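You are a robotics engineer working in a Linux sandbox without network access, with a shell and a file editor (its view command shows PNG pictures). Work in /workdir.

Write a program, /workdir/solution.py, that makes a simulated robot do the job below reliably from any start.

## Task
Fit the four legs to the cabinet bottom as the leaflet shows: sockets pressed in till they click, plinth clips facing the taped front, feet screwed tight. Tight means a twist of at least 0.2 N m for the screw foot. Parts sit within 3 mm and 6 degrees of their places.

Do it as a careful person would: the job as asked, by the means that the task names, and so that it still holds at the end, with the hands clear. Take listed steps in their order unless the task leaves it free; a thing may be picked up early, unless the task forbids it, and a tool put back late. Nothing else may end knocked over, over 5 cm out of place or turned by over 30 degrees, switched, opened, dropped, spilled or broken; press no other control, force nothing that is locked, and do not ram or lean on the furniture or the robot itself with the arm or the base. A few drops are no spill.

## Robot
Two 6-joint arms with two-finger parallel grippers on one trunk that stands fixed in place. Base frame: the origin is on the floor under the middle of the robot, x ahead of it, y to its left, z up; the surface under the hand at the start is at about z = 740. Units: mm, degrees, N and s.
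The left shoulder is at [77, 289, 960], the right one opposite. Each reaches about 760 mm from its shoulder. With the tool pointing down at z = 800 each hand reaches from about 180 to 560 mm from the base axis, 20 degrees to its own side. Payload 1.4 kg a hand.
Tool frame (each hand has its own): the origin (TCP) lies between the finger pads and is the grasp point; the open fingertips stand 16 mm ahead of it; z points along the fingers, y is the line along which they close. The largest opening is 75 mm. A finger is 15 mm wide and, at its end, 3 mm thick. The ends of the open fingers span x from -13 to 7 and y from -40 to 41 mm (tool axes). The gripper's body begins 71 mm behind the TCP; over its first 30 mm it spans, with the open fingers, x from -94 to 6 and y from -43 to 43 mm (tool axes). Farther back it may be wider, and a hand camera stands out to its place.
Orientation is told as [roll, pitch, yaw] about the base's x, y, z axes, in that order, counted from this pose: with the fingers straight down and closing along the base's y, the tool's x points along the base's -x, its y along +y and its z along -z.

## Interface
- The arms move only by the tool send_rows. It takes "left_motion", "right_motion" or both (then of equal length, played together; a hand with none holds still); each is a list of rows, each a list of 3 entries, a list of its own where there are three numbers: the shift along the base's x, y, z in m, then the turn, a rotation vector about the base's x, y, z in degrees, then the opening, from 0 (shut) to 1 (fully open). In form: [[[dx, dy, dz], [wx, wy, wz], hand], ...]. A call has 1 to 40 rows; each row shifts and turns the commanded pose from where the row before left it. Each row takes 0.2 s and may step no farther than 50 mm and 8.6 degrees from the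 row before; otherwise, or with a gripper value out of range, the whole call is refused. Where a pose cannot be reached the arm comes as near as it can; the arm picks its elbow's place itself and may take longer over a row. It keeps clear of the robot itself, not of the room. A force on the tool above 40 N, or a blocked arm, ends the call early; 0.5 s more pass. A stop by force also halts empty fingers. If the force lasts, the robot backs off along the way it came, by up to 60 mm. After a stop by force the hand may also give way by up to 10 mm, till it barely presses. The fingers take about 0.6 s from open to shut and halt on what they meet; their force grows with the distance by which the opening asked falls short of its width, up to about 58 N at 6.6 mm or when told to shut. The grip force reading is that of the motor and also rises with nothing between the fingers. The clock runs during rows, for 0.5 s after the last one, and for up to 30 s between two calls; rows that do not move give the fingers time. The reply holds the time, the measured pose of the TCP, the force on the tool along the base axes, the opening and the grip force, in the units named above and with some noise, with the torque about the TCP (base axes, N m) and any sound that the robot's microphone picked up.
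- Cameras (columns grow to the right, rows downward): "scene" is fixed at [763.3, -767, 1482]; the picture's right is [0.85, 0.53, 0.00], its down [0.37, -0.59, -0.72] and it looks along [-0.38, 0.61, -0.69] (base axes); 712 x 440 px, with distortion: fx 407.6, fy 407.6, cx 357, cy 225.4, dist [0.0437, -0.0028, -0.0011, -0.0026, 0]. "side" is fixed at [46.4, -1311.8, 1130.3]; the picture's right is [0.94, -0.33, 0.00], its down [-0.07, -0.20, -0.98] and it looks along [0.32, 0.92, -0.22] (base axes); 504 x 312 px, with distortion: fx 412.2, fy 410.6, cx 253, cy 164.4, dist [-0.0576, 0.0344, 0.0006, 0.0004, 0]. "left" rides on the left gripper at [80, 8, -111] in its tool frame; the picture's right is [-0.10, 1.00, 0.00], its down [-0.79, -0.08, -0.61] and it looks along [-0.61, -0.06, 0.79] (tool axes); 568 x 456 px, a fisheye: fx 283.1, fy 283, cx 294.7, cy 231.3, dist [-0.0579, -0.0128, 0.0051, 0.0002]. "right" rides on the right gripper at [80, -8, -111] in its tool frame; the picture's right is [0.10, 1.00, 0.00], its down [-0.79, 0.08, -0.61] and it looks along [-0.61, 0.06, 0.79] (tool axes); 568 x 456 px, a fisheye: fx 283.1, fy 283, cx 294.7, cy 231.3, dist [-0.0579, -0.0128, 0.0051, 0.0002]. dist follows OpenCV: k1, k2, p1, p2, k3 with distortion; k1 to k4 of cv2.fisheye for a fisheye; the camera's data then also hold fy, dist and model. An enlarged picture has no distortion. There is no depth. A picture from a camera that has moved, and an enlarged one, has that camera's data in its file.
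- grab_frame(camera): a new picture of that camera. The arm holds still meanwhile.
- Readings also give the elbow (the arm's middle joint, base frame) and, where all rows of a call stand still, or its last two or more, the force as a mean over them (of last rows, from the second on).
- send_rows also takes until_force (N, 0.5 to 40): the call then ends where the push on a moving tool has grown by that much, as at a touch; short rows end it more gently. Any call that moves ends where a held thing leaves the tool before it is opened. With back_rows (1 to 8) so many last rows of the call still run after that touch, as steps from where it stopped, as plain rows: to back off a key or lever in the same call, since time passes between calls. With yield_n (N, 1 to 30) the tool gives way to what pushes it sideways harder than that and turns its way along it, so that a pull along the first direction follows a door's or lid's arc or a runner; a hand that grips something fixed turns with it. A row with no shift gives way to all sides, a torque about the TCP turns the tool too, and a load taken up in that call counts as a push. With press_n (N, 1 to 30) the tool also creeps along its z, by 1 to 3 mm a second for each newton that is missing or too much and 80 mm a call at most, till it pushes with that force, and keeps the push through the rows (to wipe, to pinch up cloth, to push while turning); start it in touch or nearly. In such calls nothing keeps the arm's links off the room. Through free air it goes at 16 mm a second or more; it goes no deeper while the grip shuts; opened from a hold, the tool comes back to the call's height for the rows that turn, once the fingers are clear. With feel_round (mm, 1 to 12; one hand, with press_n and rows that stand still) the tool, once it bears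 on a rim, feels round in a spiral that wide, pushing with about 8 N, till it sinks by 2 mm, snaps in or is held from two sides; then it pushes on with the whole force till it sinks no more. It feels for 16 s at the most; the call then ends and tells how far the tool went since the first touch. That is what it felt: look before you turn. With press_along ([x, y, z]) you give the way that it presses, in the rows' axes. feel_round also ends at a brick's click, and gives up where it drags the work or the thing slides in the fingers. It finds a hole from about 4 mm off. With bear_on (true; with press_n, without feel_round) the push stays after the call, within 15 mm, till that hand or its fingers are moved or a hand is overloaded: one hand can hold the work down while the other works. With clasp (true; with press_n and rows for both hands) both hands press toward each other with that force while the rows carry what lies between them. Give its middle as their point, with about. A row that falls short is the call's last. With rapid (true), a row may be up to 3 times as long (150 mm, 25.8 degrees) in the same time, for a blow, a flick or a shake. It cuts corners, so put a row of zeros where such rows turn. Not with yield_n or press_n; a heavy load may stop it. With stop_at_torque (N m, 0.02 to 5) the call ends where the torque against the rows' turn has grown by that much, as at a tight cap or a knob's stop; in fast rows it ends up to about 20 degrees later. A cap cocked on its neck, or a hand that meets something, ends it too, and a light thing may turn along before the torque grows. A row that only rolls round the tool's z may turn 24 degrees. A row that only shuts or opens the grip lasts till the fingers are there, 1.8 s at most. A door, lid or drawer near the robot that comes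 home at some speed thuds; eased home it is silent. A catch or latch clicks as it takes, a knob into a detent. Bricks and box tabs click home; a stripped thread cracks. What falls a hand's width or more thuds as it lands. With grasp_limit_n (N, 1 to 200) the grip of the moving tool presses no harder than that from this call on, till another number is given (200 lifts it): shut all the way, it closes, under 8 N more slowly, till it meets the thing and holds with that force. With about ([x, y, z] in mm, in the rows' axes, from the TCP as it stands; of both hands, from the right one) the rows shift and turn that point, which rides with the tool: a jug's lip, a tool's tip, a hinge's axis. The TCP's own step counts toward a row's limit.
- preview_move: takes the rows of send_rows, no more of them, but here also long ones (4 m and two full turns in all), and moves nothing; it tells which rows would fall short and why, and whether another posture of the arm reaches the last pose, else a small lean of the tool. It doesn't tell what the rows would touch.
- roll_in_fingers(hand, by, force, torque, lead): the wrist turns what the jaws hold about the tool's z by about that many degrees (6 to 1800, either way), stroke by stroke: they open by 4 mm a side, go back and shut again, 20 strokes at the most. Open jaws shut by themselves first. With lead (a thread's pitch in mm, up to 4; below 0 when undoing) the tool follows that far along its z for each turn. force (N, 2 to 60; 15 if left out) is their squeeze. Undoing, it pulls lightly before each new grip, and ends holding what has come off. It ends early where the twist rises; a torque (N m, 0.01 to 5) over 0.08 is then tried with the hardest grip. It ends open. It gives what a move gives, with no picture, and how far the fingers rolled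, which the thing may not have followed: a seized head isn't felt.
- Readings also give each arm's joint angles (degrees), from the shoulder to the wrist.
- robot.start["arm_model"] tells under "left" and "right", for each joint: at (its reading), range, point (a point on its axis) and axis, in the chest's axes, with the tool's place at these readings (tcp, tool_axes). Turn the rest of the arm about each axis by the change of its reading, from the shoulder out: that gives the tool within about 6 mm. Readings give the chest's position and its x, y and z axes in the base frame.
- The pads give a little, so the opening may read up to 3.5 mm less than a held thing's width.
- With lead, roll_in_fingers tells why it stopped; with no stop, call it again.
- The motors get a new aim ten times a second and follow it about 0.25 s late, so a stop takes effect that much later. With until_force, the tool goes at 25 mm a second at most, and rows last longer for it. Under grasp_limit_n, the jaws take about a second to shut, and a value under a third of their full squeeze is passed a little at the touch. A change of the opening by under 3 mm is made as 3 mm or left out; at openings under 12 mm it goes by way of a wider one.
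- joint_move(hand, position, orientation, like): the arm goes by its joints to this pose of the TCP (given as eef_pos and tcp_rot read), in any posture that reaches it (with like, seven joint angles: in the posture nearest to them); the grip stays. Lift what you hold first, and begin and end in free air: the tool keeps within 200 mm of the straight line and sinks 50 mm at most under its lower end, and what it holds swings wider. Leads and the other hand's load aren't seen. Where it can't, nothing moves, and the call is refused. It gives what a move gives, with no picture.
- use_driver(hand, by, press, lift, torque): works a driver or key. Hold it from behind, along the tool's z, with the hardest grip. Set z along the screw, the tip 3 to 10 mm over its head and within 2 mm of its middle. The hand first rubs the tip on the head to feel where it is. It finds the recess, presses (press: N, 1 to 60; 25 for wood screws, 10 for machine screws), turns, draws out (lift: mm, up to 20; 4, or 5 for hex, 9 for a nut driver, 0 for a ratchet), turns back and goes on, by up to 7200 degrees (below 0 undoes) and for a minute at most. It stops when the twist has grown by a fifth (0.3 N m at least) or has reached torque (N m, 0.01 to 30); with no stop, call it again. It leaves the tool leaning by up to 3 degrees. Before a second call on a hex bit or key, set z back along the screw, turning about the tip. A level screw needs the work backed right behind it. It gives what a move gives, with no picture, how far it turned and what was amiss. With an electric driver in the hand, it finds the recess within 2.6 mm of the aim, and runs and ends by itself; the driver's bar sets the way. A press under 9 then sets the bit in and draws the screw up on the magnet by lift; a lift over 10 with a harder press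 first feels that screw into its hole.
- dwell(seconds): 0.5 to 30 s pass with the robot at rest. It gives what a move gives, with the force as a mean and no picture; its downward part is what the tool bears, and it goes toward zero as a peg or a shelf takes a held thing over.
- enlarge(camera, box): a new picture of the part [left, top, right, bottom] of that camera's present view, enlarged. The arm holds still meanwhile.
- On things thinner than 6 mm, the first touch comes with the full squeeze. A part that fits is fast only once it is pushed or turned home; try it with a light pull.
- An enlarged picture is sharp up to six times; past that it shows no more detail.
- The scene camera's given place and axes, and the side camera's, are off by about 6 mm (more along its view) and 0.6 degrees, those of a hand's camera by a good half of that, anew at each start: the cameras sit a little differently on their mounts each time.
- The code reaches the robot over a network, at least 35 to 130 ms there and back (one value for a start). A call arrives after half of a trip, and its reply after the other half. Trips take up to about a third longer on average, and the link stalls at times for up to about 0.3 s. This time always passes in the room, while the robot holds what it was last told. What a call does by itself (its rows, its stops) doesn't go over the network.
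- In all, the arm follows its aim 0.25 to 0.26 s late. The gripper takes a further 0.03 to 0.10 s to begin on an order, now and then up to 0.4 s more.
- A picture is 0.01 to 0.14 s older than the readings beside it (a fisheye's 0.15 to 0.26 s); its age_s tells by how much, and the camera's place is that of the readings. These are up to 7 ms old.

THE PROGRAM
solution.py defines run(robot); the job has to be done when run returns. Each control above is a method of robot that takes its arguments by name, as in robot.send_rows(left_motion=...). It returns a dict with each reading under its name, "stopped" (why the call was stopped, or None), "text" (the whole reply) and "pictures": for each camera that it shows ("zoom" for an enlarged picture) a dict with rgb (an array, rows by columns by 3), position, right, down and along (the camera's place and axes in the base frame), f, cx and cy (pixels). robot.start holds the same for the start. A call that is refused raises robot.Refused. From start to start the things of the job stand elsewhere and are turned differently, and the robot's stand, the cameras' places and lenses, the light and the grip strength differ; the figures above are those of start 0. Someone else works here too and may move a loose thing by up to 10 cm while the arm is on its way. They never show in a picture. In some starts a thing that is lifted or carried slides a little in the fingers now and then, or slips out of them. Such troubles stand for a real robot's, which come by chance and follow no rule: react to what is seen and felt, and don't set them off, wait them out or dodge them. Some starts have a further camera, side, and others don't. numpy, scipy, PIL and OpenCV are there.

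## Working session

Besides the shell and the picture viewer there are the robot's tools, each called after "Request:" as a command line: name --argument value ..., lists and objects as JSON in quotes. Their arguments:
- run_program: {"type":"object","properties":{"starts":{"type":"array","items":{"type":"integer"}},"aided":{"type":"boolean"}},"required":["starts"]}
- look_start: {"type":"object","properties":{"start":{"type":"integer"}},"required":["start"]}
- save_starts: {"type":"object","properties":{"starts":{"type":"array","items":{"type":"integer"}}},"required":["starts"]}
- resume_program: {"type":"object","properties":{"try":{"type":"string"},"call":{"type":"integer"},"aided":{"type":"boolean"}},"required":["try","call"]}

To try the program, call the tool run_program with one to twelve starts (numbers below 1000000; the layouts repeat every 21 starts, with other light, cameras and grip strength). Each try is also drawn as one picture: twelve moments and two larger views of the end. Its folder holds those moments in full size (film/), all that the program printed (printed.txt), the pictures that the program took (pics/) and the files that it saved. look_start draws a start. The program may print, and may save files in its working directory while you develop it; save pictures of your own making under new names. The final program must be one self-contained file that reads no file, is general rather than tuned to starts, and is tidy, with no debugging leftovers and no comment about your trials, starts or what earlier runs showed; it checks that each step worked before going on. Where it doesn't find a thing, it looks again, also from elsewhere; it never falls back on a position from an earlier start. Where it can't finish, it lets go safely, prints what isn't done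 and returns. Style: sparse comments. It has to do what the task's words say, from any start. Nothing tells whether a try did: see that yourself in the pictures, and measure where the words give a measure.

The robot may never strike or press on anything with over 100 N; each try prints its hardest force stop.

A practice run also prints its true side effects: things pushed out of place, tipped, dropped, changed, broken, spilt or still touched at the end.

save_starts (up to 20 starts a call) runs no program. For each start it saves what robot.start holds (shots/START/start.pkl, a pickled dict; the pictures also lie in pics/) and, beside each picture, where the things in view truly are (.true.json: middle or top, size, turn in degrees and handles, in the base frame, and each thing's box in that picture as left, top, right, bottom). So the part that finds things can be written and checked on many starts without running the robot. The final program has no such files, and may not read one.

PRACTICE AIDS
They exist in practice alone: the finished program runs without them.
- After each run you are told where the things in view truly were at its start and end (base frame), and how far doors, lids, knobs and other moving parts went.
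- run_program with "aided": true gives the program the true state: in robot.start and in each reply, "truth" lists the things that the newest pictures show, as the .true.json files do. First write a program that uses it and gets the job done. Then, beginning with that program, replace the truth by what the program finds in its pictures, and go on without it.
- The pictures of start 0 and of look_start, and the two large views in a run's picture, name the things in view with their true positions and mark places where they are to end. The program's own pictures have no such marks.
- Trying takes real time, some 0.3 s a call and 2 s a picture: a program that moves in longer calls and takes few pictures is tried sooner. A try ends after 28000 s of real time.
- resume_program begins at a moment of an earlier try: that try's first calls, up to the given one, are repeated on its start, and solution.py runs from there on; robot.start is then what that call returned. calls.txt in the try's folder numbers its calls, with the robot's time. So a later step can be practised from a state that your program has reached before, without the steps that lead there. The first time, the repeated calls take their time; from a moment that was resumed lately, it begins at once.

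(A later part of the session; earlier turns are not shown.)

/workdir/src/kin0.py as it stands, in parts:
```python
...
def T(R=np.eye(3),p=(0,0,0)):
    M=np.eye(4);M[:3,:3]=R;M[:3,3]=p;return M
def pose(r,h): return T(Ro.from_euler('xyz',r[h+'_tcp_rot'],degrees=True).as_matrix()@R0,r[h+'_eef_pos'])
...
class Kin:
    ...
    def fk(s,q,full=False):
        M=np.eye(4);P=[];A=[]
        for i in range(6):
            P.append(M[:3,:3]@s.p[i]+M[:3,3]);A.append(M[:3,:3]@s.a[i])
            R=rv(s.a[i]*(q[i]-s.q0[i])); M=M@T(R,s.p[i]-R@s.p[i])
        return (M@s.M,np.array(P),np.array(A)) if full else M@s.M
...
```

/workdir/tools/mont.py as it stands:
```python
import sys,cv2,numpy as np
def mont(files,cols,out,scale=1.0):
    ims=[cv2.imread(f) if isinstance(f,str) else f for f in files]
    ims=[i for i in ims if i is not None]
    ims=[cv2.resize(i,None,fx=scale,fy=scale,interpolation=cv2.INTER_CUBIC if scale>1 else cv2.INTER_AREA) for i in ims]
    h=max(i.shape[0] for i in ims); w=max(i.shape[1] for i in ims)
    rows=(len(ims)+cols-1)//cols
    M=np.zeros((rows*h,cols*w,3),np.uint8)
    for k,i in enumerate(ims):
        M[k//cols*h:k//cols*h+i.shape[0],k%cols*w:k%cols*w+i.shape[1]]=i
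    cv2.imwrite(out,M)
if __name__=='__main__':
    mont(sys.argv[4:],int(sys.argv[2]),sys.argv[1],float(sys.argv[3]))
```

```bash
cd /workdir; cat > src/a_base.py <<'E'
"""Fits four legs to a cabinet bottom: sockets, tubes, plinth clips, then feet.

Both arms are first calibrated by looking at the panel. Parts are found by fitting their
shapes to the hand cameras' pictures; a small planner chooses grasps, and set-downs where a
part has to change hands or be turned. Units: mm and radians; DEG marks degrees.
"""
import heapq
import itertools

import cv2
import numpy as np
from scipy.spatial import ConvexHull
from scipy.spatial.transform import Rotation

DEG = np.pi / 180
EX, EY, EZ = np.eye(3)
HANDS = ('left', 'right')
TABLE_Z = 740.0
BOARD_Z = TABLE_Z + 9
PANEL_Z = TABLE_Z + 18
TOOL_DOWN = np.diag([-1.0, 1.0, -1.0])


class Trouble(Exception):
    """A step did not work out as planned."""


# ---------------------------------------------------------------- poses

def norm(v):
    return float(np.linalg.norm(v))


def unit(v):
    v = np.asarray(v, float)
    return v / (np.linalg.norm(v, axis=-1, keepdims=True) + 1e-12)


def wrap(angle, period=2 * np.pi):
    return (angle + period / 2) % period - period / 2


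def rot(vector):
    return cv2.Rodrigues(np.array(vector, float))[0]


def rotvec(R):
    return Rotation.from_matrix(R).as_rotvec()


def frame(p=(0, 0, 0), R=None):
    M = np.eye(4)
    M[:3, 3] = p
    if R is not None:
        M[:3, :3] = R
    return M


def turn(axis, angle):
    return frame(R=rot(axis * angle))


def level(x, y, z, yaw=0.0):
    return frame((x, y, z), rot(EZ * yaw))


def inv(M):
    return frame(-M[:3, :3].T @ M[:3, 3], M[:3, :3].T)


def apply(M, points):
    return np.asarray(points, float) @ M[:3, :3].T + M[:3, 3]


def nudge(M, step):
    """M shifted and turned about its own origin, in the outer frame's axes."""
    return frame(M[:3, 3] + step[:3], rot(step[3:]) @ M[:3, :3])


def offset(A, B):
    """The step that nudges A onto B."""
    return np.r_[B[:3, 3] - A[:3, 3], rotvec(B[:3, :3] @ A[:3, :3].T)]


def raised(M, dz):
    return frame(M[:3, 3] + EZ * dz, M[:3, :3])


def yaw_of(M):
    return float(np.arctan2(M[1, 0] - M[0, 1], M[0, 0] + M[1, 1]))


def lean_of(M):
    return float(np.arccos(np.clip(M[2, 2], -1, 1)))


def tool_pose(p, heading, tilt):
    """Fingers down, then leaned by tilt toward the heading, with the camera behind them."""
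    return frame(p, rot(EZ * heading) @ rot(-EY * tilt) @ TOOL_DOWN)


E
cat > src/b_shapes.py <<'E'
# ---------------------------------------------------------------- shapes

def circle(r, z, n=40, phase=0.0):
    a = phase + np.arange(n) * 2 * np.pi / n
    return np.c_[r * np.cos(a), r * np.sin(a), np.full(n, float(z))]


def hexagon(across, z, phase):
    return circle(across / np.sqrt(3), z, 6, phase)


def rounded(width, depth, r, z):
    points = []
    for k, (sx, sy) in enumerate(((1, 1), (-1, 1), (-1, -1), (1, -1))):
        for a in (k + np.linspace(0, 1, 5)) * np.pi / 2:
            points.append((sx * (width / 2 - r) + r * np.cos(a), sy * (depth / 2 - r) + r * np.sin(a), z))
    return np.array(points)


def rectangle(x0, x1, y0, y1, z):
    return np.array([(x0, y0, z), (x1, y0, z), (x1, y1, z), (x0, y1, z)], float)


def box(x0, x1, y0, y1, z0, z1):
    return np.r_[rectangle(x0, x1, y0, y1, z0), rectangle(x0, x1, y0, y1, z1)]


class Shape:
    """A union of convex pieces, with points sampled along the edges that show in pictures."""

    def __init__(self, colour=None, spacing=2.5):
        self.colour, self.spacing = colour, spacing
        self.pieces, self.samples = [], []

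    def solid(self, *loops):
        self.pieces.append(np.vstack(loops))

    def edge(self, a, b, normal_a, normal_b, smooth=False):
        count = max(1, round(norm(b - a) / self.spacing))
        for t in (np.arange(count) + 0.5) / count:
            self.samples.append(np.r_[a + t * (b - a), unit(b - a), normal_a, normal_b, smooth])

    def skin(self, loops, first=True, last=True):
        """Edges of the surface through these loops; first and last close it with flat caps."""
        loops = list(loops)
        if first:
            loops.insert(0, 0 * loops[0] + loops[0].mean(0))
        if last:
            loops.append(0 * loops[-1] + loops[-1].mean(0))
        L = np.array(loops)
        N = np.roll(L, -1, 1)
        normals = unit(np.cross(N[1:] - L[:-1], L[1:] - N[:-1]))
        for i, j in np.ndindex(normals.shape[:2]):
            bend = normals[i, j] @ normals[i, j - 1]
            if bend < 0.9999:
                self.edge(L[i, j], L[i + 1, j], normals[i, j - 1], normals[i, j], bend > 0.7)
            if i:
                self.edge(L[i, j], N[i, j], normals[i - 1, j], normals[i, j], normals[i - 1, j] @ normals[i, j] > 0.95)

    def done(self):
        planes, self.firsts = [], []
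        for piece in self.pieces:
            self.firsts.append(sum(map(len, planes)))
            equations = ConvexHull(piece).equations
            planes.append(equations[np.unique(equations.round(4), axis=0, return_index=True)[1]])
        self.planes = np.vstack(planes)
        self.corners = np.vstack(self.pieces)
        self.centre = (self.corners.min(0) + self.corners.max(0)) / 2
        self.radius = np.linalg.norm(self.corners - self.centre, axis=1).max()
        if self.samples:
            S = np.array(self.samples)
            S = S[self.distance(S[:, :3]) > -0.3]
            self.points, self.tangents, self.normal_a, self.normal_b = (S[:, i:i + 3] for i in (0, 3, 6, 9))
            self.smooth = S[:, 12] > 0
        return self

    def distance(self, points):
        """A lower bound of each point's distance to the shape; negative inside."""
        d = points @ self.planes[:, :3].T + self.planes[:, 3]
        return np.maximum.reduceat(d, self.firsts, axis=-1).min(-1)

    def hides(self, eye, points, grow=0.0):
        """Which of the sight lines from eye to the points run through the shape."""
        rays = points - eye
        out = np.zeros(len(points), bool)
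        t = np.clip(rays @ (self.centre - eye) / (rays ** 2).sum(1), 0, 1)
        near = np.linalg.norm(eye + rays * t[:, None] - self.centre, axis=1) < self.radius + abs(grow)
        if near.any():
            slope = rays[near] @ self.planes[:, :3].T + 1e-12
            t = (grow - self.planes[:, :3] @ eye - self.planes[:, 3]) / slope
            enter = np.maximum.reduceat(np.where(slope < 0, t, 0), self.firsts, axis=1)
            leave = np.minimum.reduceat(np.where(slope > 0, t, 1), self.firsts, axis=1)
            out[near] = (np.maximum(enter, 0) < np.minimum(leave, 1)).any(1)
        return out

    def filling(self, step):
        """Grid points inside the shape."""
        lo, hi = self.corners.min(0), self.corners.max(0)
        axes = [np.linspace(a + 1, b - 1, max(2, int((b - a) / step) + 1)) for a, b in zip(lo, hi)]
        grid = np.stack(np.meshgrid(*axes), -1).reshape(-1, 3)
        return grid[self.distance(grid) < 0]


def socket_shape(flange=4.0, corner=7.0, top=28.0, outer=36.0, mouth=31.0, bore=28.0, lead=2.0, phase=30 * DEG,
                 width=52.0, depth=66.0, peg=4.0, bevel=0.8):
    s = Shape('black')
    plate = [rounded(width, depth, corner, 0), rounded(width, depth, corner, flange - bevel),
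             rounded(width - 2 * bevel, depth - 2 * bevel, corner - bevel, flange)]
    s.solid(*plate)
    s.skin(plate)
    collar = [hexagon(outer, flange, phase), hexagon(outer, top, phase), hexagon(mouth, top, phase),
              hexagon(bore, top - lead, phase), hexagon(bore, flange, phase)]
    s.skin(collar, False, False)
    for j in range(6):
        s.solid(*[loop[[j - 1, j]] for loop in collar])
    for y in (-16, 16):
        dowel = [circle(r, z, 16) + (0, y, 0) for r, z in ((peg - 1.2, -10), (peg, -8), (peg, 0))]
        s.solid(*dowel)
        s.skin(dowel, True, False)
    return s.done()


def tube_shape(across=27.0, tip=24.5, lead=2.0, neck=26.0, r=16.0, shoulder=80.0, thread=14.0, length=96.0,
               phase=30 * DEG, crown=13.5):
    s = Shape('grey')
    foot = [hexagon(tip, 0, phase), hexagon(across, lead, phase), hexagon(across, neck, phase)]
    s.solid(*foot)
    s.skin(foot, True, False)
    s.solid(circle(r, neck, 20), circle(r, shoulder, 20))
    s.solid(circle(thread, shoulder, 20), circle(crown, length, 20))
    s.skin([circle(r, neck), circle(r, shoulder), circle(thread, shoulder), circle(thread, length - 2),
            circle(crown, length)])
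    return s.done()


def foot_shape(neck=18.0, bore=14.5, waist=28.0, flare=26.0, under=34.0, rim=28.0, height=44.0):
    s = Shape('black')
    s.solid(circle(neck, 0, 20), circle(neck, waist, 20))
    s.solid(circle(neck, waist, 20), circle(flare, under, 20))
    s.solid(circle(rim, under, 20), circle(rim, height, 20))
    s.skin([circle(neck, 0), circle(neck, waist), circle(flare, under), circle(rim, under), circle(rim, height)])
    return s.done()


def clip_shape(inner=16.7, outer=21.0, height=16.0, gap=32 * DEG, stem=7.0, back=28.0, face=32.0, half=22.0,
               tall=20.0, base=0.0):
    s = Shape('orange')
    a = np.pi / 2 + np.linspace(gap, 2 * np.pi - gap, 31)
    wall = np.array([(inner, base), (outer, base), (outer, height), (inner, height)])
    loops = [np.c_[wall[:, 0] * np.cos(t), wall[:, 0] * np.sin(t), wall[:, 1]] for t in a[::-1]]
    s.skin(loops)
    for i in range(0, 30, 2):
        s.solid(loops[i], loops[i + 2])
    for x, y0, y1, z0, z1 in ((stem, -back, 2 - outer, base, height), (half, -face, -back, 0, tall)):
        s.solid(box(-x, x, y0, y1, z0, z1))
        s.skin([rectangle(-x, x, y0, y1, z0), rectangle(-x, x, y0, y1, z1)])
    return s.done()


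def panel_shape(hole_x=92.0, hole_y=103.5, hole=4.5, tape=50.0, tape0=-147.0, tape1=-123.0, half_x=132.0, half_y=150.0):
    s = Shape('white', 6.0)
    s.solid(box(-half_x, half_x, -half_y, half_y, -18, 0))
    outlines = [rectangle(-half_x, half_x, -half_y, half_y, 0), rectangle(-tape, tape, tape0, tape1, 0)[::-1]]
    for sx, sy, d in itertools.product((-1, 1), (-1, 1), (-16, 16)):
        outlines.append(circle(hole, 0, 16)[::-1] * 1.02 + (sx * hole_x, sy * hole_y + d, 0))
    for loop in outlines:
        for a, b in zip(loop, np.roll(loop, -1, 0)):
            s.edge(a, b, EZ, unit(np.cross(b - a, EZ)))
    return s.done()


def finger_shape(side, tip_z=16.0, x1=7.0, x0=-5.0, thin=2.0, knee=-5.0, knee_thick=5.0, thick=18.0, lean=0.0, relief=2.5):
    """One finger in tool axes, with its pad in the plane y = 0."""
    s = Shape('black')
    sections = [(x0, x1 - lean, 0, thin, tip_z), (-14, x1, 0, knee_thick, knee), (-50, x1, relief * 0.7, thick * 0.75, -42),
                (-94, x1, relief, thick, -62), (-94, x1, relief, thick, -72)]
    loops = [rectangle(a, b, *sorted((side * c, side * d)), z) for a, b, c, d, z in sections[::-1]]
    for pair in zip(loops, loops[1:]):
        s.solid(*pair)
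    s.skin(loops[-3:], False, True)
    return s.done()


def palm_shape():
    s = Shape()
    s.solid(box(-94, 8, -45, 45, -101, -69))
    s.solid(circle(31, -101, 12) - EX * 43.5, circle(31, -200, 12) - EX * 43.5)
    return s.done()


E
cat > src/c_vision.py <<'E'
# ---------------------------------------------------------------- pictures

def camera_pose(picture):
    u, _, vt = np.linalg.svd(np.array([picture['right'], picture['down'], picture['along']], float).T)
    return frame(picture['position'], u @ vt)


def ramp(x, lo, hi):
    return np.clip((x - lo) / (hi - lo), 0, 1)


class Body:
    def __init__(self, shape, pose):
        self.shape, self.pose = shape, pose


class View:
    """A picture, the camera's pose, and the bodies that ride with the camera (in its frame)."""

    def __init__(self, picture, pose, gain=(1, 1, 1), riders=()):
        self.pose, self.riders = pose, list(riders)
        self.focal = np.array([picture['f'], picture.get('fy', picture['f'])], float)
        self.centre = np.array([picture['cx'], picture['cy']], float)
        self.model, self.dist = picture.get('model'), picture.get('dist')
        self.raw = np.asarray(picture['rgb'])
        self.size = np.array(self.raw.shape[1::-1])
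        self.balance(gain)

    def balance(self, gain):
        self.rgb = cv2.GaussianBlur(self.raw.astype(np.float32), (0, 0), 0.7) * np.float32(gain)
        red, green, blue = self.rgb[::4, ::4].transpose(2, 0, 1)
        wood = (red > 1.2 * blue + 4) & (red < 1.6 * green) & (red > green)
        self.wood = float(np.percentile(green[wood], 70)) if wood.mean() > 0.03 else 0.65 * float(np.percentile(green, 85))

    def pixels(self, X):
        """Pixels of points given in the camera's frame."""
        if self.model == 'fisheye':
            r = np.hypot(X[..., 0], X[..., 1]) + 1e-9
            a = np.arctan2(r, X[..., 2])
            k, a2 = self.dist, a * a
            u = X[..., :2] * (a * (1 + a2 * (k[0] + a2 * (k[1] + a2 * (k[2] + a2 * k[3])))) / r)[..., None]
        else:
            u = X[..., :2] / np.maximum(X[..., 2:], 1e-3)
        return u * self.focal + self.centre

    def project(self, points):
        """Pixels of base-frame points, and which of them lie in the picture."""
        X = apply(inv(self.pose), points)
        uv = self.pixels(X)
        ahead = X[..., 2] > 0.45 * np.linalg.norm(X, axis=-1)
        return uv, ahead & (uv > 3).all(-1) & (uv < self.size - 4).all(-1)

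    def colours(self, uv, image=None):
        uv = uv.astype(np.float32)
        return cv2.remap(self.rgb if image is None else image, uv[..., 0], uv[..., 1], cv2.INTER_LINEAR,
                         borderMode=cv2.BORDER_REPLICATE)

    def likeness(self, rgb, colour):
        """How well each colour fits the named one, from 0 to 1."""
        red, green, blue = np.moveaxis(rgb, -1, 0)
        warm = (red - blue) / (red + blue + 12)
        light = green / self.wood
        if colour == 'orange':
            return ramp((red - green) / (red + green + 10), 0.22, 0.32)
        if colour == 'yellow':
            return ramp((np.minimum(red, green) - blue) / (green + 10), 0.35, 0.5) * ramp(green / (red + 1), 0.9, 0.98)
        if colour == 'white':
            return ramp(warm, 0.14, 0.07) * ramp(light, 0.75, 1.05)
        if colour == 'grey':
            return ramp(warm, 0.09, 0.03) * ramp(warm, -0.26, -0.17) * ramp(light, 0.12, 0.25) * ramp(light, 1.5, 1.2)
        return np.maximum(ramp(light, 0.3, 0.18), ramp(light, 0.65, 0.45) * ramp(abs(warm), 0.16, 0.09))

    def placed(self, body):
        return self.pose @ body.pose if body in self.riders else body.pose

    def hidden(self, points, bodies, but=None, grow=0.6):
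        out = np.zeros(len(points), bool)
        for body in itertools.chain(self.riders, bodies):
            if body is not but:
                back = inv(self.placed(body))
                out |= body.shape.hides(apply(back, self.pose[:3, 3]), apply(back, points), grow)
        return out


class Edges:
    """The edges of one body as one view should show them, and what the picture has across each."""

    def __init__(self, view, body, others, reach):
        self.view, self.body = view, body
        shape, M = body.shape, view.placed(body)
        eye = apply(inv(M), view.pose[:3, 3])
        sight = unit(eye - shape.points)
        a, b = (sight * shape.normal_a).sum(1), (sight * shape.normal_b).sum(1)
        contour = a * b <= 0
        index = np.flatnonzero(contour | ((np.minimum(a, b) > 0.12) & ~shape.smooth))
        world = apply(M, shape.points[index])
        keep = view.project(world)[1] & ~shape.hides(eye, shape.points[index], -0.25)
        keep[keep] = ~view.hidden(world[keep], others, body)
        index = index[keep]
        self.count = len(index)
        if not self.count:
            return
        self.points = P = shape.points[index]
        outward = unit(np.cross(shape.tangents[index], sight[index]))
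        facing = shape.normal_b[index] if shape.colour == 'white' else shape.normal_a[index] + shape.normal_b[index]
        outward *= np.where((outward * facing).sum(1) < 0, -1, 1)[:, None]
        beyond = eye + (P + 0.8 * outward - eye) * 3
        self.outer = (contour[index] & ~shape.hides(eye, beyond)) | (shape.colour == 'white')
        self.uv, ahead, aside = view.project(apply(M, np.array([P, P + 0.1 * shape.tangents[index], P + 0.1 * outward])))[0]
        along = unit(ahead - self.uv)
        self.normal = along[:, ::-1] * (1, -1)
        self.normal *= np.where(((aside - self.uv) * self.normal).sum(1) < 0, -1, 1)[:, None]
        self.scale = float(np.median(np.linalg.norm(aside - self.uv, axis=1))) * 10
        self.clear = np.minimum(1, np.linalg.norm(ahead - self.uv, axis=1) * 10 * shape.spacing / 2.5)
        self.measure(along, int(np.ceil(reach * self.scale)) + 5)

    def measure(self, along, half):
        view, colour = self.view, self.body.shape.colour
        self.steps = np.arange(-half, half + 1.0)
        line = self.uv[:, None] + self.steps[:, None] * self.normal[:, None]
        rgb = sum(view.colours(line + k * along[:, None]) for k in (-1, 0, 1)) / 3
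        slope = np.gradient(rgb, axis=1)
        like = view.likeness(rgb, colour)
        inside, outside = np.roll(like, 3, 1), np.roll(like, -3, 1)
        size = np.linalg.norm(slope, axis=2) / 1.73
        if colour == 'white':
            size, gate = np.maximum(-slope[..., 2], 0), 0.3 + 0.7 * inside
        else:
            change = ramp(slope.sum(2), -1, 1) if colour == 'black' else 1 - 0.6 * np.minimum(inside, outside)
            gate = np.where(self.outer[:, None], (0.15 + 0.85 * inside) * (0.2 + 0.8 * change),
                            0.6 * np.minimum(inside, outside))
        before, after = np.roll(size, 1, 1), np.roll(size, -1, 1)
        peak = (size > before) & (size >= after) & (abs(self.steps) < half - 2)
        contrast = (size / (2.0 + 0.03 * rgb.mean(2))) ** 2
        self.strength = peak * gate * contrast / (1 + contrast) * (0.7 + 0.3 * size / (size.max(1, keepdims=True) + 1e-6))
        self.place = self.steps + peak * 0.5 * (after - before) / np.maximum(2 * size - before - after, 1e-6)

    def best_shift(self, reach):
        """The shift in the picture that lays most edges on something."""
        span = reach * self.scale
        step = max(1.0, span / 12)
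        grid = np.arange(-span, span + 0.1, step)
        shifts = np.stack(np.meshgrid(grid, grid), -1).reshape(-1, 2)
        width = 2 * int(step + 0.7) + 1
        wide = cv2.blur(cv2.dilate(self.strength.astype(np.float32), np.ones((1, width))), (width, 1))
        columns = np.clip(np.rint(self.normal @ shifts.T - self.steps[0]).astype(int), 0, len(self.steps) - 1)
        votes = self.clear @ np.take_along_axis(wide, columns, 1)
        return shifts[np.argmax(votes * (1 - 0.1 * (shifts ** 2).sum(1) / span ** 2))]

    def match(self, window, shift=(0, 0)):
        expected = self.normal @ shift
        self.window = max(window * self.scale, 1.2)
        merit = self.strength * np.exp(-0.5 * ((self.place - expected[:, None]) / self.window) ** 2)
        pick = (np.arange(self.count), merit.argmax(1))
        self.found = self.place[pick]
        self.weight = self.strength[pick] * (abs(self.found - expected) < 2.5 * self.window) * self.clear

    def linearise(self):
        """Residuals in pixels, and their slopes for steps of the body and of the camera."""
        view, M = self.view, self.view.placed(self.body)
        world = apply(M, self.points)
        X = apply(inv(view.pose), world)
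        uv = view.pixels(np.array([X, X + 0.01 * EX, X + 0.01 * EY, X + 0.01 * EZ]))
        slope = ((uv[1:] - uv[0]) * self.normal).sum(2).T * 100
        residual = ((uv[0] - self.uv) * self.normal).sum(1) - self.found
        if self.body in view.riders:
            return residual, np.c_[slope, np.cross(X - self.body.pose[:3, 3], slope)], None
        slope = slope @ view.pose[:3, :3].T
        return (residual, np.c_[slope, np.cross(world - M[:3, 3], slope)],
                -np.c_[slope, np.cross(world - view.pose[:3, 3], slope)])

    def support(self):
        """The weight of the outline that lies on an edge of the picture, and of the whole outline."""
        near = np.exp(-0.5 * (self.place / max(0.9, 0.45 * self.scale)) ** 2)
        weight = self.clear * self.outer
        return weight @ np.minimum(1, 1.4 * (self.strength * near).max(1)), weight.sum()


def slack(xy, z, lean, yaw):
    """Prior information from the spreads of a pose, in mm and degrees."""
    return np.diag(1 / np.array([xy, xy, z, lean * DEG, lean * DEG, yaw * DEG]) ** 2)


def fit(views, targets, loose, others=(), reach=5.0, finest=0.4):
    """Moves the loose bodies and views so that the targets' edges lie on those of the pictures.

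    loose maps each to its prior information. Returns each target's share of outline found,
    and the information of all that moved.
    """
    index = {thing: slice(6 * i, 6 * i + 6) for i, thing in enumerate(loose)}
    first = {thing: thing.pose for thing in loose}
    riders = {body for view in views for body in view.riders}
    blockers = [body for body in dict.fromkeys([*targets, *others]) if body not in riders]
    windows = [reach * 0.4]
    while windows[-1] > finest * 1.01:
        windows.append(max(finest, windows[-1] * 0.55))
    for stage, window in enumerate(windows + [finest]):
        span = reach * 1.3 if stage == 0 else window * 2.5
        sets = [Edges(view, body, blockers, span) for view in views for body in targets
                if body in view.riders or body not in riders]
        sets = [edges for edges in sets if edges.count > 5]
        for edges in sets:
            edges.match(window, edges.best_shift(reach) if stage == 0 and reach > 1.5 else (0, 0))
        for step in range(4):
            H, g = np.zeros((6 * len(loose),) * 2), np.zeros(6 * len(loose))
            for thing, prior in loose.items():
                H[index[thing], index[thing]] = prior
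                g[index[thing]] = prior @ offset(first[thing], thing.pose)
            for edges in sets:
                residual, by_body, by_view = edges.linearise()
                width = edges.window * (4 if step == 0 and stage == 0 else 0.6)
                weight = edges.weight / (1 + (residual / width) ** 2) / (0.5 * edges.window) ** 2
                slopes = [(index[t], J) for t, J in ((edges.body, by_body), (edges.view, by_view))
                          if t in loose and J is not None]
                for rows, A in slopes:
                    g[rows] += A.T @ (weight * residual)
                    for columns, B in slopes:
                        H[rows, columns] += A.T @ (weight[:, None] * B)
            change = -np.linalg.solve(H, g)
            for thing in loose:
                thing.pose = nudge(thing.pose, change[index[thing]])
    shares = {}
    for body in targets:
        found, whole = np.sum([(0, 0)] + [edges.support() for edges in sets if edges.body is body], 0)
        shares[body] = found / (whole + 4)
    return shares, {thing: H[rows, rows] for thing, rows in index.items()}


E
cat > tools/dev.py <<'E'
import sys,glob,json,pickle,time
sys.path.insert(0,'/workdir/tools')
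from mont import mont
for _f in sorted(glob.glob('/workdir/src/[a-z]_*.py')): exec(compile(open(_f).read(),_f,'exec'))
np.set_printoptions(precision=2,suppress=True,linewidth=200)
def loadpic(f):
    p=json.load(open(f[:-4]+'.json')); p['rgb']=cv2.imread(f)[:,:,::-1].copy(); return p
def overlay(view,bodies,others=(),scale=1,gamma=0.7,crop=None):
    im=(255*(view.raw[:,:,::-1]/255.)**gamma).astype(np.uint8)
    im=cv2.resize(im,None,fx=scale,fy=scale,interpolation=cv2.INTER_CUBIC); alluv=[]
    for b in bodies:
        e=Edges(view,b,[o for o in list(bodies)+list(others) if o not in view.riders],1)
        if e.count:
            alluv.append(e.uv)
            for u,o in zip(e.uv,e.outer):
                x,y=np.rint((u+.5)*scale-.5).astype(int); im[max(y,0):y+2,max(x,0):x+2]=(0,255,0) if o else (255,0,255)
    if crop and alluv:
        u=np.vstack(alluv)*scale; c=(u.min(0)+u.max(0))/2; r=max((u.max(0)-u.min(0)).max()*.6,30)
        im=cv2.warpAffine(im,np.array([[crop/2/r,0,crop/2-c[0]*crop/2/r],[0,crop/2/r,crop/2-c[1]*crop/2/r]]),(crop,crop),flags=cv2.INTER_LINEAR)
    return im
def truth(s):
    th={}
    for f in glob.glob(f'/workdir/shots/{s%21}/pics/*.true.json'):
        for t in json.load(open(f))['things']: th[(t['name'],tuple(t['centre']))]=t
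    return list(th.values())
E
cat > tools/cal3.py <<'E'
exec(open('/workdir/tools/dev.py').read())
import kin0
E
cat > tools/cal3.py <<'E'
exec(open('/workdir/tools/dev.py').read())
sys.path.insert(0,'src'); import kin0
FING={s:finger_shape(s) for s in(-1,1)}; PALM=palm_shape()
def riders(X,w): return [Body(FING[s],inv(X)@frame((0,s*w/2,0))) for s in(-1,1)]+[Body(PALM,inv(X))]
def views(run):
    log=pickle.load(open(run+'/log.pkl','rb')); fs=[f for f in sorted(glob.glob(run+'/pics/*.png')) if '000_' not in f]; out=[]; qs={'left':[],'right':[]}
    for n,kw,r,_ in log:
        if n=='send_rows':
            last=r
            for h in qs: qs[h].append(np.array(r[h+'_joint angles'])[kin0.J]*DEG)
        if n in('grab_frame','enlarge'):
            h=kw['camera']; p=loadpic(fs.pop(0))
            if h not in qs: out.append(None); continue
            M=kin0.pose(last,h); C=camera_pose(p); v=View(p,C,riders=riders(inv(M)@C,last[h+'_gripper_width']))
            v.h,v.M,v.C,v.qs,v.w=h,M,C,np.array(qs[h]),last[h+'_gripper_width']; out.append(v)
    return out
if __name__=='__main__':
  for s,P in ((0,level(453,1,758,175*DEG)),(10,level(433,-17,758,-84*DEG))):
    V=views(f'runs/004_start{s}'); pan=Body(panel_shape(),P); ims=[]; t=time.time(); sh=[]
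    for v in V:
        fit([v],[pan],{v:slack(10,10,4,4)},reach=40,finest=3)
        a,H=fit([v],[pan],{v:slack(10,10,4,4)},reach=6); v.H=H[v]; v.share=a[pan]; sh.append(a[pan])
    print(time.time()-t,np.array(sh))
    pickle.dump((V,P),open(f'v/cal{s}.pkl','wb'))
  mont([overlay(v,[pan]+v.riders[:2],crop=500,scale=2) for v in V[1::12]],4,'v/a.png')
E
python3 tools/cal3.py
```

```text
2.4333999156951904 [0.82 0.9  0.86 0.82 0.82 0.92 0.82 0.85 0.78 0.33 0.95 0.83 0.82 0.95 0.92 0.82 0.91 0.84 0.9  0.84 0.88 0.91 0.84 0.88 0.35 0.85 0.89 0.87 0.68 0.87 0.86 0.85 0.84 0.86 0.66 0.87 0.83 0.82 0.87
 0.84 0.92 0.82 0.82 0.89]
2.3061866760253906 [0.81 0.9  0.32 0.93 0.79 0.75 0.81 0.78 0.97 0.4  0.8  0.8  0.86 0.77 0.85 0.83 0.93 0.79 0.82 0.95 0.83 0.8  0.97 0.84 0.84 0.85 0.82 0.07 0.77 0.97 0.84 0.93 0.85 0.97 0.83 0.92 0.85 0.97 0.89
 0.08 0.76 0.89 0.86 0.88]
```

View /workdir/v/a.png

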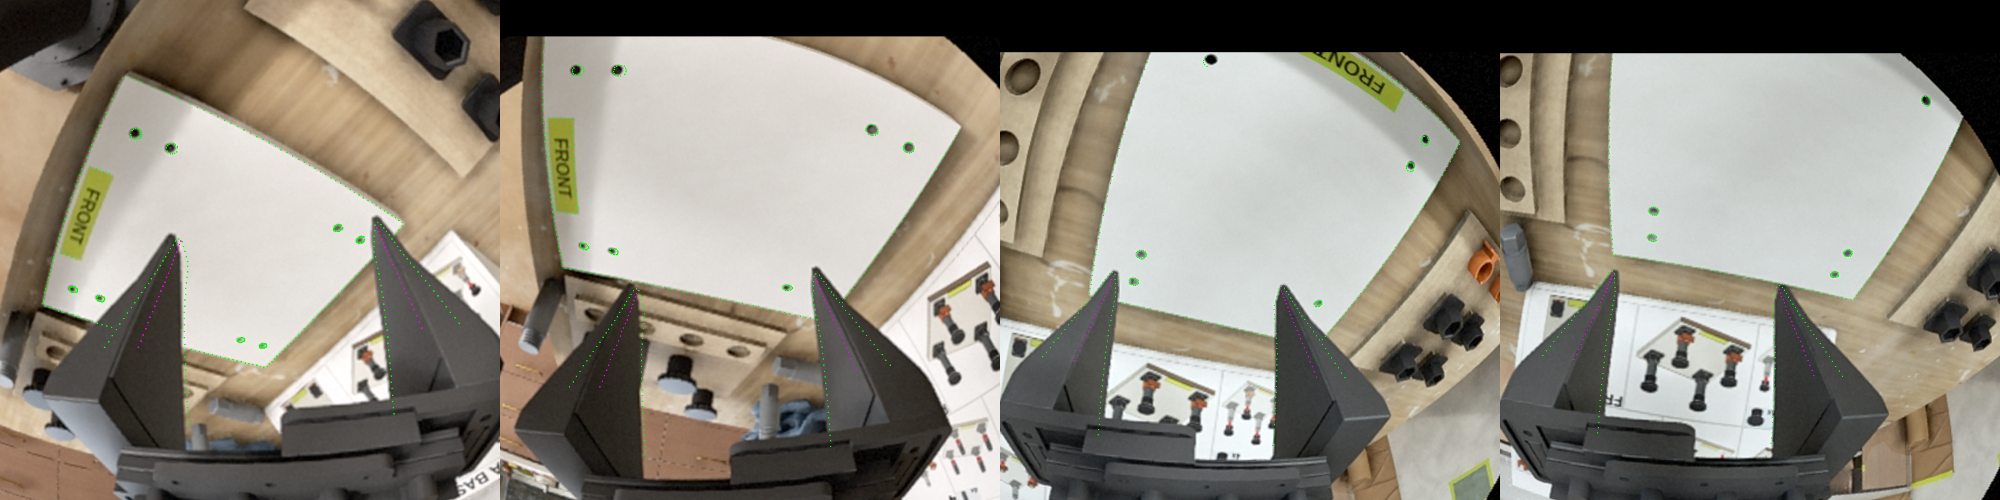

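```bash
cd /workdir; cat > tools/shapefit.py <<'E'
import inspect
def variants(make,par,names):
    rec=[]; orig=Shape.edge
    def edge(self,a,b,na,nb,smooth=False):
        n0=len(self.samples); orig(self,a,b,na,nb,smooth); rec.append(len(self.samples)-n0)
    Shape.edge=edge; base=make(**par); raw=np.array(base.samples)[:,:3]; keep=base.distance(raw)>-0.3; out=[]
    for n in names:
        it=iter(rec)
        def edge2(self,a,b,na,nb,smooth=False):
            c=next(it)
            for t in (np.arange(c)+.5)/c: self.samples.append(np.r_[a+t*(b-a),unit(b-a),na,nb,smooth])
        Shape.edge=edge2; s=make(**{**par,n:par[n]+1e-3}); out.append((np.array(s.samples)[:,:3]-raw)[keep]/1e-3)
    Shape.edge=orig; return base,np.array(out)
def defaults(make): return {k:v.default for k,v in inspect.signature(make).parameters.items() if v.default is not inspect._empty}
def shapefit(groups,par,names,loose,windows=(1.5,1.5,1,1,.6,.6,.4,.4,.3,.3),others=(),sig=3):
    """groups: list of (make, [(view,body)])"""
    idx={t:slice(len(names)+6*i,len(names)+6*i+6) for i,t in enumerate(loose)}; first={t:t.pose for t in loose}; N=len(names)+6*len(loose); p0=dict(par)
    for w in windows:
        H=np.zeros((N,N)); g=np.zeros(N); rs=[]
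        for i,n in enumerate(names): H[i,i]=1/sig**2; g[i]=(par[n]-p0[n])/sig**2
        for t,pr in loose.items(): H[idx[t],idx[t]]=pr; g[idx[t]]=pr@offset(first[t],t.pose)
        for make,pairs in groups:
            base,dP=variants(make,par,names)
            for v,b in pairs: b.shape=base
            for v,b in pairs:
                e=Edges(v,b,[o for o in others if o is not b],w*2.5)
                if e.count<6: continue
                e.match(w); r,Jb,Jv=e.linearise()
                ii=np.abs(e.points[:,None]-base.points).sum(2).argmin(1)
                J=np.zeros((len(r),N)); J[:,:len(names)]=np.einsum('kni,ni->nk',dP[:,ii]@b.pose[:3,:3].T,Jb[:,:3])
                if b in loose: J[:,idx[b]]=Jb
                if v in loose and Jv is not None: J[:,idx[v]]=Jv
                wt=e.weight/(1+(r/(e.window*.6))**2)/(.5*e.window)**2; H+=J.T@(wt[:,None]*J); g+=J.T@(wt*r); rs.append(abs(r[e.weight>.3]))
        d=-np.linalg.solve(H,g)
        for i,n in enumerate(names): par[n]+=d[i]
        for t in loose: t.pose=nudge(t.pose,d[idx[t]])
    sd=np.sqrt(np.diag(np.linalg.inv(H)))
    print('medres %.2f px'%np.median(np.concatenate(rs)),' '.join('%s=%.2f(%.2f)'%(n,par[n],sd[i]) for i,n in enumerate(names)))
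    return par
E
cat > tools/cal4.py <<'E'
exec(open('/workdir/tools/cal3.py').read().split("if __name__")[0]); exec(open('tools/shapefit.py').read())
from scipy.optimize import least_squares
for s in (0,10):
    V,P=pickle.load(open(f'v/cal{s}.pkl','rb')); V=[v for v in V if v.share>.72]; pan=Body(panel_shape(),P)
    par=shapefit([(panel_shape,[(v,pan) for v in V])],defaults(panel_shape),['hole_x','hole_y','hole','tape','tape0','tape1','half_x'],{v:slack(5,5,2,2) for v in V},windows=(2,2,1,1,.5,.5,.5))
    for v in V: a,H=fit([v],[pan],{v:slack(10,10,4,4)},reach=1.5); v.H=H[v]
    am=pickle.load(open(f'shots/{s}/start.pkl','rb'))['arm_model']
    for h in HANDS:
        K=kin0.Kin(am[h]); W=[v for v in V if v.h==h]
        for v in W:
            v.q=v.qs[-1]; F,Pj,A=K.fk(v.q,True); v.F=F
            m=[(1.4,(Pj[1]+Pj[2])/2),(1.0,(Pj[2]+Pj[3])/2),(0.45,Pj[3]),(0.4,Pj[4]),(0.9,apply(F,[-30,0,-110]))]
            v.tau=np.array([sum(A[j]@np.cross((c-Pj[j])/1000,[0,0,-9.81*w]) for w,c in m[max(0,j-1):]) for j in range(6)])
            v.dir=np.sign(v.q-v.qs[-2]); v.Jc=np.c_[np.cross(A,v.C[:3,3]-Pj),A].T; v.Pj=Pj
            v.L=np.linalg.cholesky(np.linalg.inv(np.linalg.inv(v.H)+np.linalg.inv(slack(.2,.2,.05,.05)))).T
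        def model(v,x,mode):
            dq=x[:6].copy()
            if 'g' in mode: dq=dq+x[12:18]*v.tau
            if 'b' in mode: dq=dq+x[18:24]*v.dir
            if 's' in mode: dq=dq+x[24:30]*(v.q-K.q0)
            if 't' in mode: dq=dq+x[30:36]*np.tanh(v.tau/.1)
            C=K.fk(v.q+dq*DEG)@inv(v.F)@v.C@frame(x[6:9],rot(x[9:12]*DEG))
            if 'l' in mode: C[:3,3]+=x[42]*unit(v.Pj[2]-v.Pj[1])+x[43]*unit(v.Pj[3]-v.Pj[2])+x[44]*unit(v.Pj[4]-v.Pj[3])
            return nudge(C,np.r_[x[36:39],x[39:42]*DEG]) if 0 else frame(x[36:39])@frame(P[:3,3])@frame(R=rot(x[39:42]*DEG*([1,1,1] if 'r' in mode else [0,0,1])))@frame(-P[:3,3])@C
        sg=np.r_[[3]*6,[4]*3,[.4]*3,[.5]*6,[.3]*6,[2]*6,[.3]*6,[3,3,3],[1,1,.5],[3]*3]
        for mode in ('b','gb','gbt','gbs','gbl','gbr','gbtslr'):
            res=lambda x: np.concatenate([v.L@offset(model(v,x,mode),v.pose) for v in W]+[x/sg])
            f=least_squares(res,np.zeros(45),loss='soft_l1',f_scale=2,max_nfev=8); x=f.x
            e=np.array([offset(model(v,x,mode)@inv(v.C)@v.M,v.pose@inv(v.C)@v.M) for v in W]); 
            print(s,h[0],mode,'cost %.0f'%f.cost,'tcp rms',np.sqrt((e[:,:3]**2).mean(0)),'rot %.2f'%(np.sqrt((e[:,3:]**2).mean())/DEG))
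            if mode in('gbt',): print('   ',*[x[a:a+6].round(2).tolist() for a in range(0,42,6)])
E
python3 tools/cal4.py
```

```text
medres 0.10 px hole_x=92.31(0.03) hole_y=104.38(0.03) hole=3.90(0.01) tape=50.18(0.06) tape0=-144.71(0.07) tape1=-120.89(0.05) half_x=132.50(0.04)
0 l b cost 1431 tcp rms [3.55 3.36 5.48] rot 0.86
0 l gb cost 1671 tcp rms [3.32 3.72 6.04] rot 0.76
0 l gbt cost 1650 tcp rms [3.3  3.74 6.06] rot 0.75
    [-0.12, -0.14, 0.03, -0.04, -0.75, 0.99] [-0.1, -0.04, -0.05, -0.22, 0.02, -0.97] [0.0, -0.22, 0.26, 0.04, -0.01, -0.01] [0.01, 0.25, -0.09, -0.07, -0.01, -0.05] [-0.0, 0.0, -0.0, 0.0, -0.0, -0.0] [0.0, -0.14, 0.03, 0.02, -0.07, -0.05] [-0.1, -0.05, -0.01, 0.0, 0.0, 0.97]
0 l gbs cost 1708 tcp rms [3.23 3.77 6.08] rot 0.78
0 l gbl cost 1665 tcp rms [3.32 3.72 6.02] rot 0.76
0 l gbr cost 1473 tcp rms [3.33 4.09 5.69] rot 0.67
0 l gbtslr cost 1490 tcp rms [3.2  4.19 5.65] rot 0.69
0 r b cost 391 tcp rms [1.79 1.85 1.39] rot 0.20
0 r gb cost 334 tcp rms [1.18 1.95 1.43] rot 0.20
0 r gbt cost 1277 tcp rms [2.45 5.21 2.31] rot 0.72
    [-0.72, -0.19, 0.06, 0.36, 0.31, 1.33] [0.1, -0.0, -0.1, 0.1, -0.69, 0.87] [-0.0, -0.1, 0.25, 0.16, 0.02, -0.01] [-0.12, 0.04, -0.09, 0.1, -0.04, 0.15] [0.0, 0.0, 0.0, 0.0, -0.0, -0.0] [0.0, -0.18, 0.06, 0.27, 0.11, -0.08] [-0.06, -0.01, 0.06, 0.0, 0.0, -0.95]
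0 r gbs cost 478 tcp rms [1.54 2.28 1.56] rot 0.26
0 r gbl cost 437 tcp rms [1.41 2.44 1.42] rot 0.20
0 r gbr cost 493 tcp rms [1.82 3.   1.06] rot 0.23
0 r gbtslr cost 931 tcp rms [2.04 3.12 3.31] rot 0.46
medres 0.13 px hole_x=92.53(0.03) hole_y=104.39(0.03) hole=3.85(0.01) tape=50.25(0.06) tape0=-144.69(0.07) tape1=-120.87(0.05) half_x=132.92(0.04)
10 l b cost 892 tcp rms [4.83 1.53 2.52] rot 0.73
10 l gb cost 1704 tcp rms [7.66 2.02 4.29] rot 1.32
10 l gbt cost 1680 tcp rms [7.52 2.08 4.26] rot 1.30
    [-0.43, 0.02, 0.04, 0.18, 0.48, -0.28] [0.08, 0.03, -0.01, 0.13, 0.2, 0.3] [-0.0, -0.03, 0.25, 0.06, 0.01, 0.0] [-0.01, -0.02, -0.04, 0.03, -0.04, -0.04] [-0.0, 0.0, -0.0, -0.0, 0.0, -0.0] [0.0, 0.02, 0.04, 0.15, 0.09, 0.01] [0.06, 0.07, 0.03, 0.0, 0.0, -0.34]
10 l gbs cost 1701 tcp rms [7.68 2.   4.28] rot 1.32
10 l gbl cost 1702 tcp rms [7.66 2.02 4.29] rot 1.32
10 l gbr cost 1580 tcp rms [7.19 2.5  3.76] rot 1.18
10 l gbtslr cost 1555 tcp rms [7.09 2.55 3.73] rot 1.15
10 r b cost 1807 tcp rms [6.63 4.66 2.98] rot 1.11
10 r gb cost 6391 tcp rms [17.69  3.81  5.29] rot 3.22
10 r gbt cost 7089 tcp rms [19.07  4.34  5.75] rot 3.41
    [-0.01, -0.0, 0.1, 0.19, 0.34, -0.48] [-0.06, 0.01, -0.02, 0.12, -0.03, -0.48] [-0.0, -0.18, 0.58, 0.07, 0.0, 0.0] [0.0, -0.0, 0.01, -0.02, -0.04, -0.13] [0.0, -0.0, -0.0, -0.0, -0.0, 0.0] [0.0, -0.0, 0.1, 0.18, 0.03, 0.02] [0.02, -0.05, 0.02, 0.0, 0.0, 0.4]
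10 r gbs cost 6127 tcp rms [17.65  2.99  5.28] rot 3.13
10 r gbl cost 6389 tcp rms [17.72  3.8   5.28] rot 3.21
10 r gbr cost 6327 tcp rms [17.24  4.47  4.85] rot 3.17
10 r gbtslr cost 7697 tcp rms [22.11  4.25  6.38] rot 3.44
```

```bash
cd /workdir; python3 - <<'E'
s=open('src/b_shapes.py').read()
s=s.replace("hole_y=103.5, hole=4.5, tape=50.0, tape0=-147.0, tape1=-123.0, half_x=132.0, half_y=150.0","hole_y=104.0, hole=3.9, tape=50.0, tape0=-144.0, tape1=-120.0, half_x=132.0, half_y=150.0, front=149.0")
s=s.replace("outlines = [rectangle(-half_x, half_x, -half_y, half_y, 0)","outlines = [rectangle(-half_x, half_x, -front, half_y, 0)")
open('src/b_shapes.py','w').write(s)
s=open('tools/cal4.py').read()
s=s.replace("['hole_x','hole_y','hole','tape','tape0','tape1','half_x']","['half_y','front','hole','tape','tape0','tape1','half_x']")
s=s.replace("f=least_squares(res,np.zeros(45),loss='soft_l1',f_scale=2,max_nfev=8); x=f.x","""x=np.zeros(45)
            for it in range(3):
                r=res(x); Jm=np.array([(res(x+1e-3*e)-r)/1e-3 for e in np.eye(45)]).T; w=np.ones(len(r)); d=0*x
                for k in range(5):
                    d=-np.linalg.solve(Jm.T@(w[:,None]*Jm),Jm.T@(w*r)); rr=r+Jm@d; w[:-45]=np.repeat(1/(1+(rr[:-45].reshape(-1,6)**2).mean(1)/9),6)
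                x=x+d
            cost=np.log1p((rr[:-45].reshape(-1,6)**2).mean(1)/9).sum()*54+(rr[-45:]**2).sum()""").replace("%f.cost","%cost").replace("np.sqrt((e[:,:3]**2).mean(0)),'rot %.2f'%(np.sqrt((e[:,3:]**2).mean())/DEG)","np.median(abs(e[:,:3]),0)*1.48,'rot %.2f'%(np.median(abs(e[:,3:]))*1.48/DEG)")
open('tools/cal4.py','w').write(s)
E
python3 tools/cal4.py
```

```text
medres 0.08 px half_y=149.94(0.04) front=148.94(0.05) hole=3.90(0.01) tape=49.99(0.05) tape0=-143.96(0.07) tape1=-120.23(0.05) half_x=132.05(0.03)
0 l b cost 530 tcp rms [0.36 0.56 0.74] rot 0.09
0 l gb cost 504 tcp rms [0.56 0.39 0.61] rot 0.09
0 l gbt cost 489 tcp rms [0.38 0.43 0.58] rot 0.10
    [-0.27, -0.77, 0.08, -1.63, -1.59, 2.39] [-2.53, 0.59, -8.26, 0.09, 0.0, 0.01] [0.0, 0.06, -0.06, 0.14, -0.17, -0.06] [-0.14, 0.0, 0.02, 0.0, -0.04, -0.04] [0.0, 0.0, 0.0, 0.0, 0.0, 0.0] [0.0, -0.01, 0.0, 0.19, 0.13, -0.21] [-6.9, 4.84, -1.73, 0.0, 0.0, 0.08]
0 l gbs cost 480 tcp rms [0.54 0.4  0.62] rot 0.10
0 l gbl cost 480 tcp rms [0.51 0.64 0.53] rot 0.10
0 l gbr cost 411 tcp rms [0.26 0.25 0.38] rot 0.06
0 l gbtslr cost 389 tcp rms [0.25 0.27 0.3 ] rot 0.06
0 r b cost 431 tcp rms [0.58 1.01 0.93] rot 0.15
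0 r gb cost 409 tcp rms [0.67 0.74 0.92] rot 0.16
0 r gbt cost 375 tcp rms [0.66 0.67 0.97] rot 0.12
    [-0.11, -0.6, 0.49, 1.36, 1.71, 3.92] [-0.28, 2.49, -10.68, -0.19, 0.08, 0.19] [0.0, 0.05, -0.08, -0.0, 0.16, -0.09] [-0.12, -0.02, 0.1, 0.02, -0.07, -0.04] [0.0, 0.0, 0.0, 0.0, 0.0, 0.0] [0.0, -0.01, 0.0, 0.3, 0.02, -0.34] [3.42, 2.83, -6.06, 0.0, 0.0, -0.04]
0 r gbs cost 393 tcp rms [0.46 0.85 1.01] rot 0.15
0 r gbl cost 389 tcp rms [0.56 0.78 1.04] rot 0.15
0 r gbr cost 148 tcp rms [0.42 0.56 0.32] rot 0.07
0 r gbtslr cost 107 tcp rms [0.35 0.3  0.23] rot 0.05
medres 0.08 px half_y=150.47(0.05) front=148.36(0.04) hole=3.81(0.01) tape=49.93(0.05) tape0=-143.58(0.07) tape1=-119.93(0.05) half_x=132.21(0.03)
10 l b cost 297 tcp rms [0.51 0.48 0.81] rot 0.08
10 l gb cost 210 tcp rms [0.61 0.35 0.56] rot 0.08
10 l gbt cost 187 tcp rms [0.52 0.31 0.58] rot 0.06
    [-0.55, -0.85, 0.6, 3.24, 1.01, -0.27] [0.69, 2.33, 2.96, -0.15, -0.01, 0.01] [0.0, 0.05, -0.01, 0.44, -0.13, -0.01] [-0.14, 0.02, 0.04, 0.0, -0.03, -0.02] [0.0, 0.0, 0.0, 0.0, 0.0, 0.0] [0.0, -0.01, 0.01, 0.24, 0.14, -0.03] [9.96, -4.67, -2.05, 0.0, 0.0, -0.7]
10 l gbs cost 194 tcp rms [0.5  0.37 0.54] rot 0.08
10 l gbl cost 194 tcp rms [0.49 0.36 0.64] rot 0.11
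10 l gbr cost 126 tcp rms [0.52 0.31 0.25] rot 0.05
10 l gbtslr cost 97 tcp rms [0.3  0.28 0.18] rot 0.06
10 r b cost 543 tcp rms [0.78 0.83 0.44] rot 0.10
10 r gb cost 396 tcp rms [0.57 0.86 0.35] rot 0.11
10 r gbt cost 367 tcp rms [0.44 0.88 0.31] rot 0.10
    [-0.54, -0.79, 0.38, 3.85, 0.87, -5.91] [-1.83, 2.66, -2.49, 0.04, 0.18, 0.06] [0.0, 0.05, 0.12, 0.47, 0.16, -0.01] [-0.14, -0.06, -0.03, 0.01, -0.09, -0.0] [0.0, 0.0, 0.0, 0.0, 0.0, 0.0] [0.0, -0.01, 0.0, 0.21, -0.07, -0.05] [17.51, 8.58, -1.43, 0.0, 0.0, 0.9]
10 r gbs cost 343 tcp rms [0.35 0.56 0.32] rot 0.11
10 r gbl cost 333 tcp rms [0.49 0.49 0.38] rot 0.11
10 r gbr cost 298 tcp rms [0.59 0.48 0.31] rot 0.07
10 r gbtslr cost 214 tcp rms [0.44 0.41 0.41] rot 0.07
```

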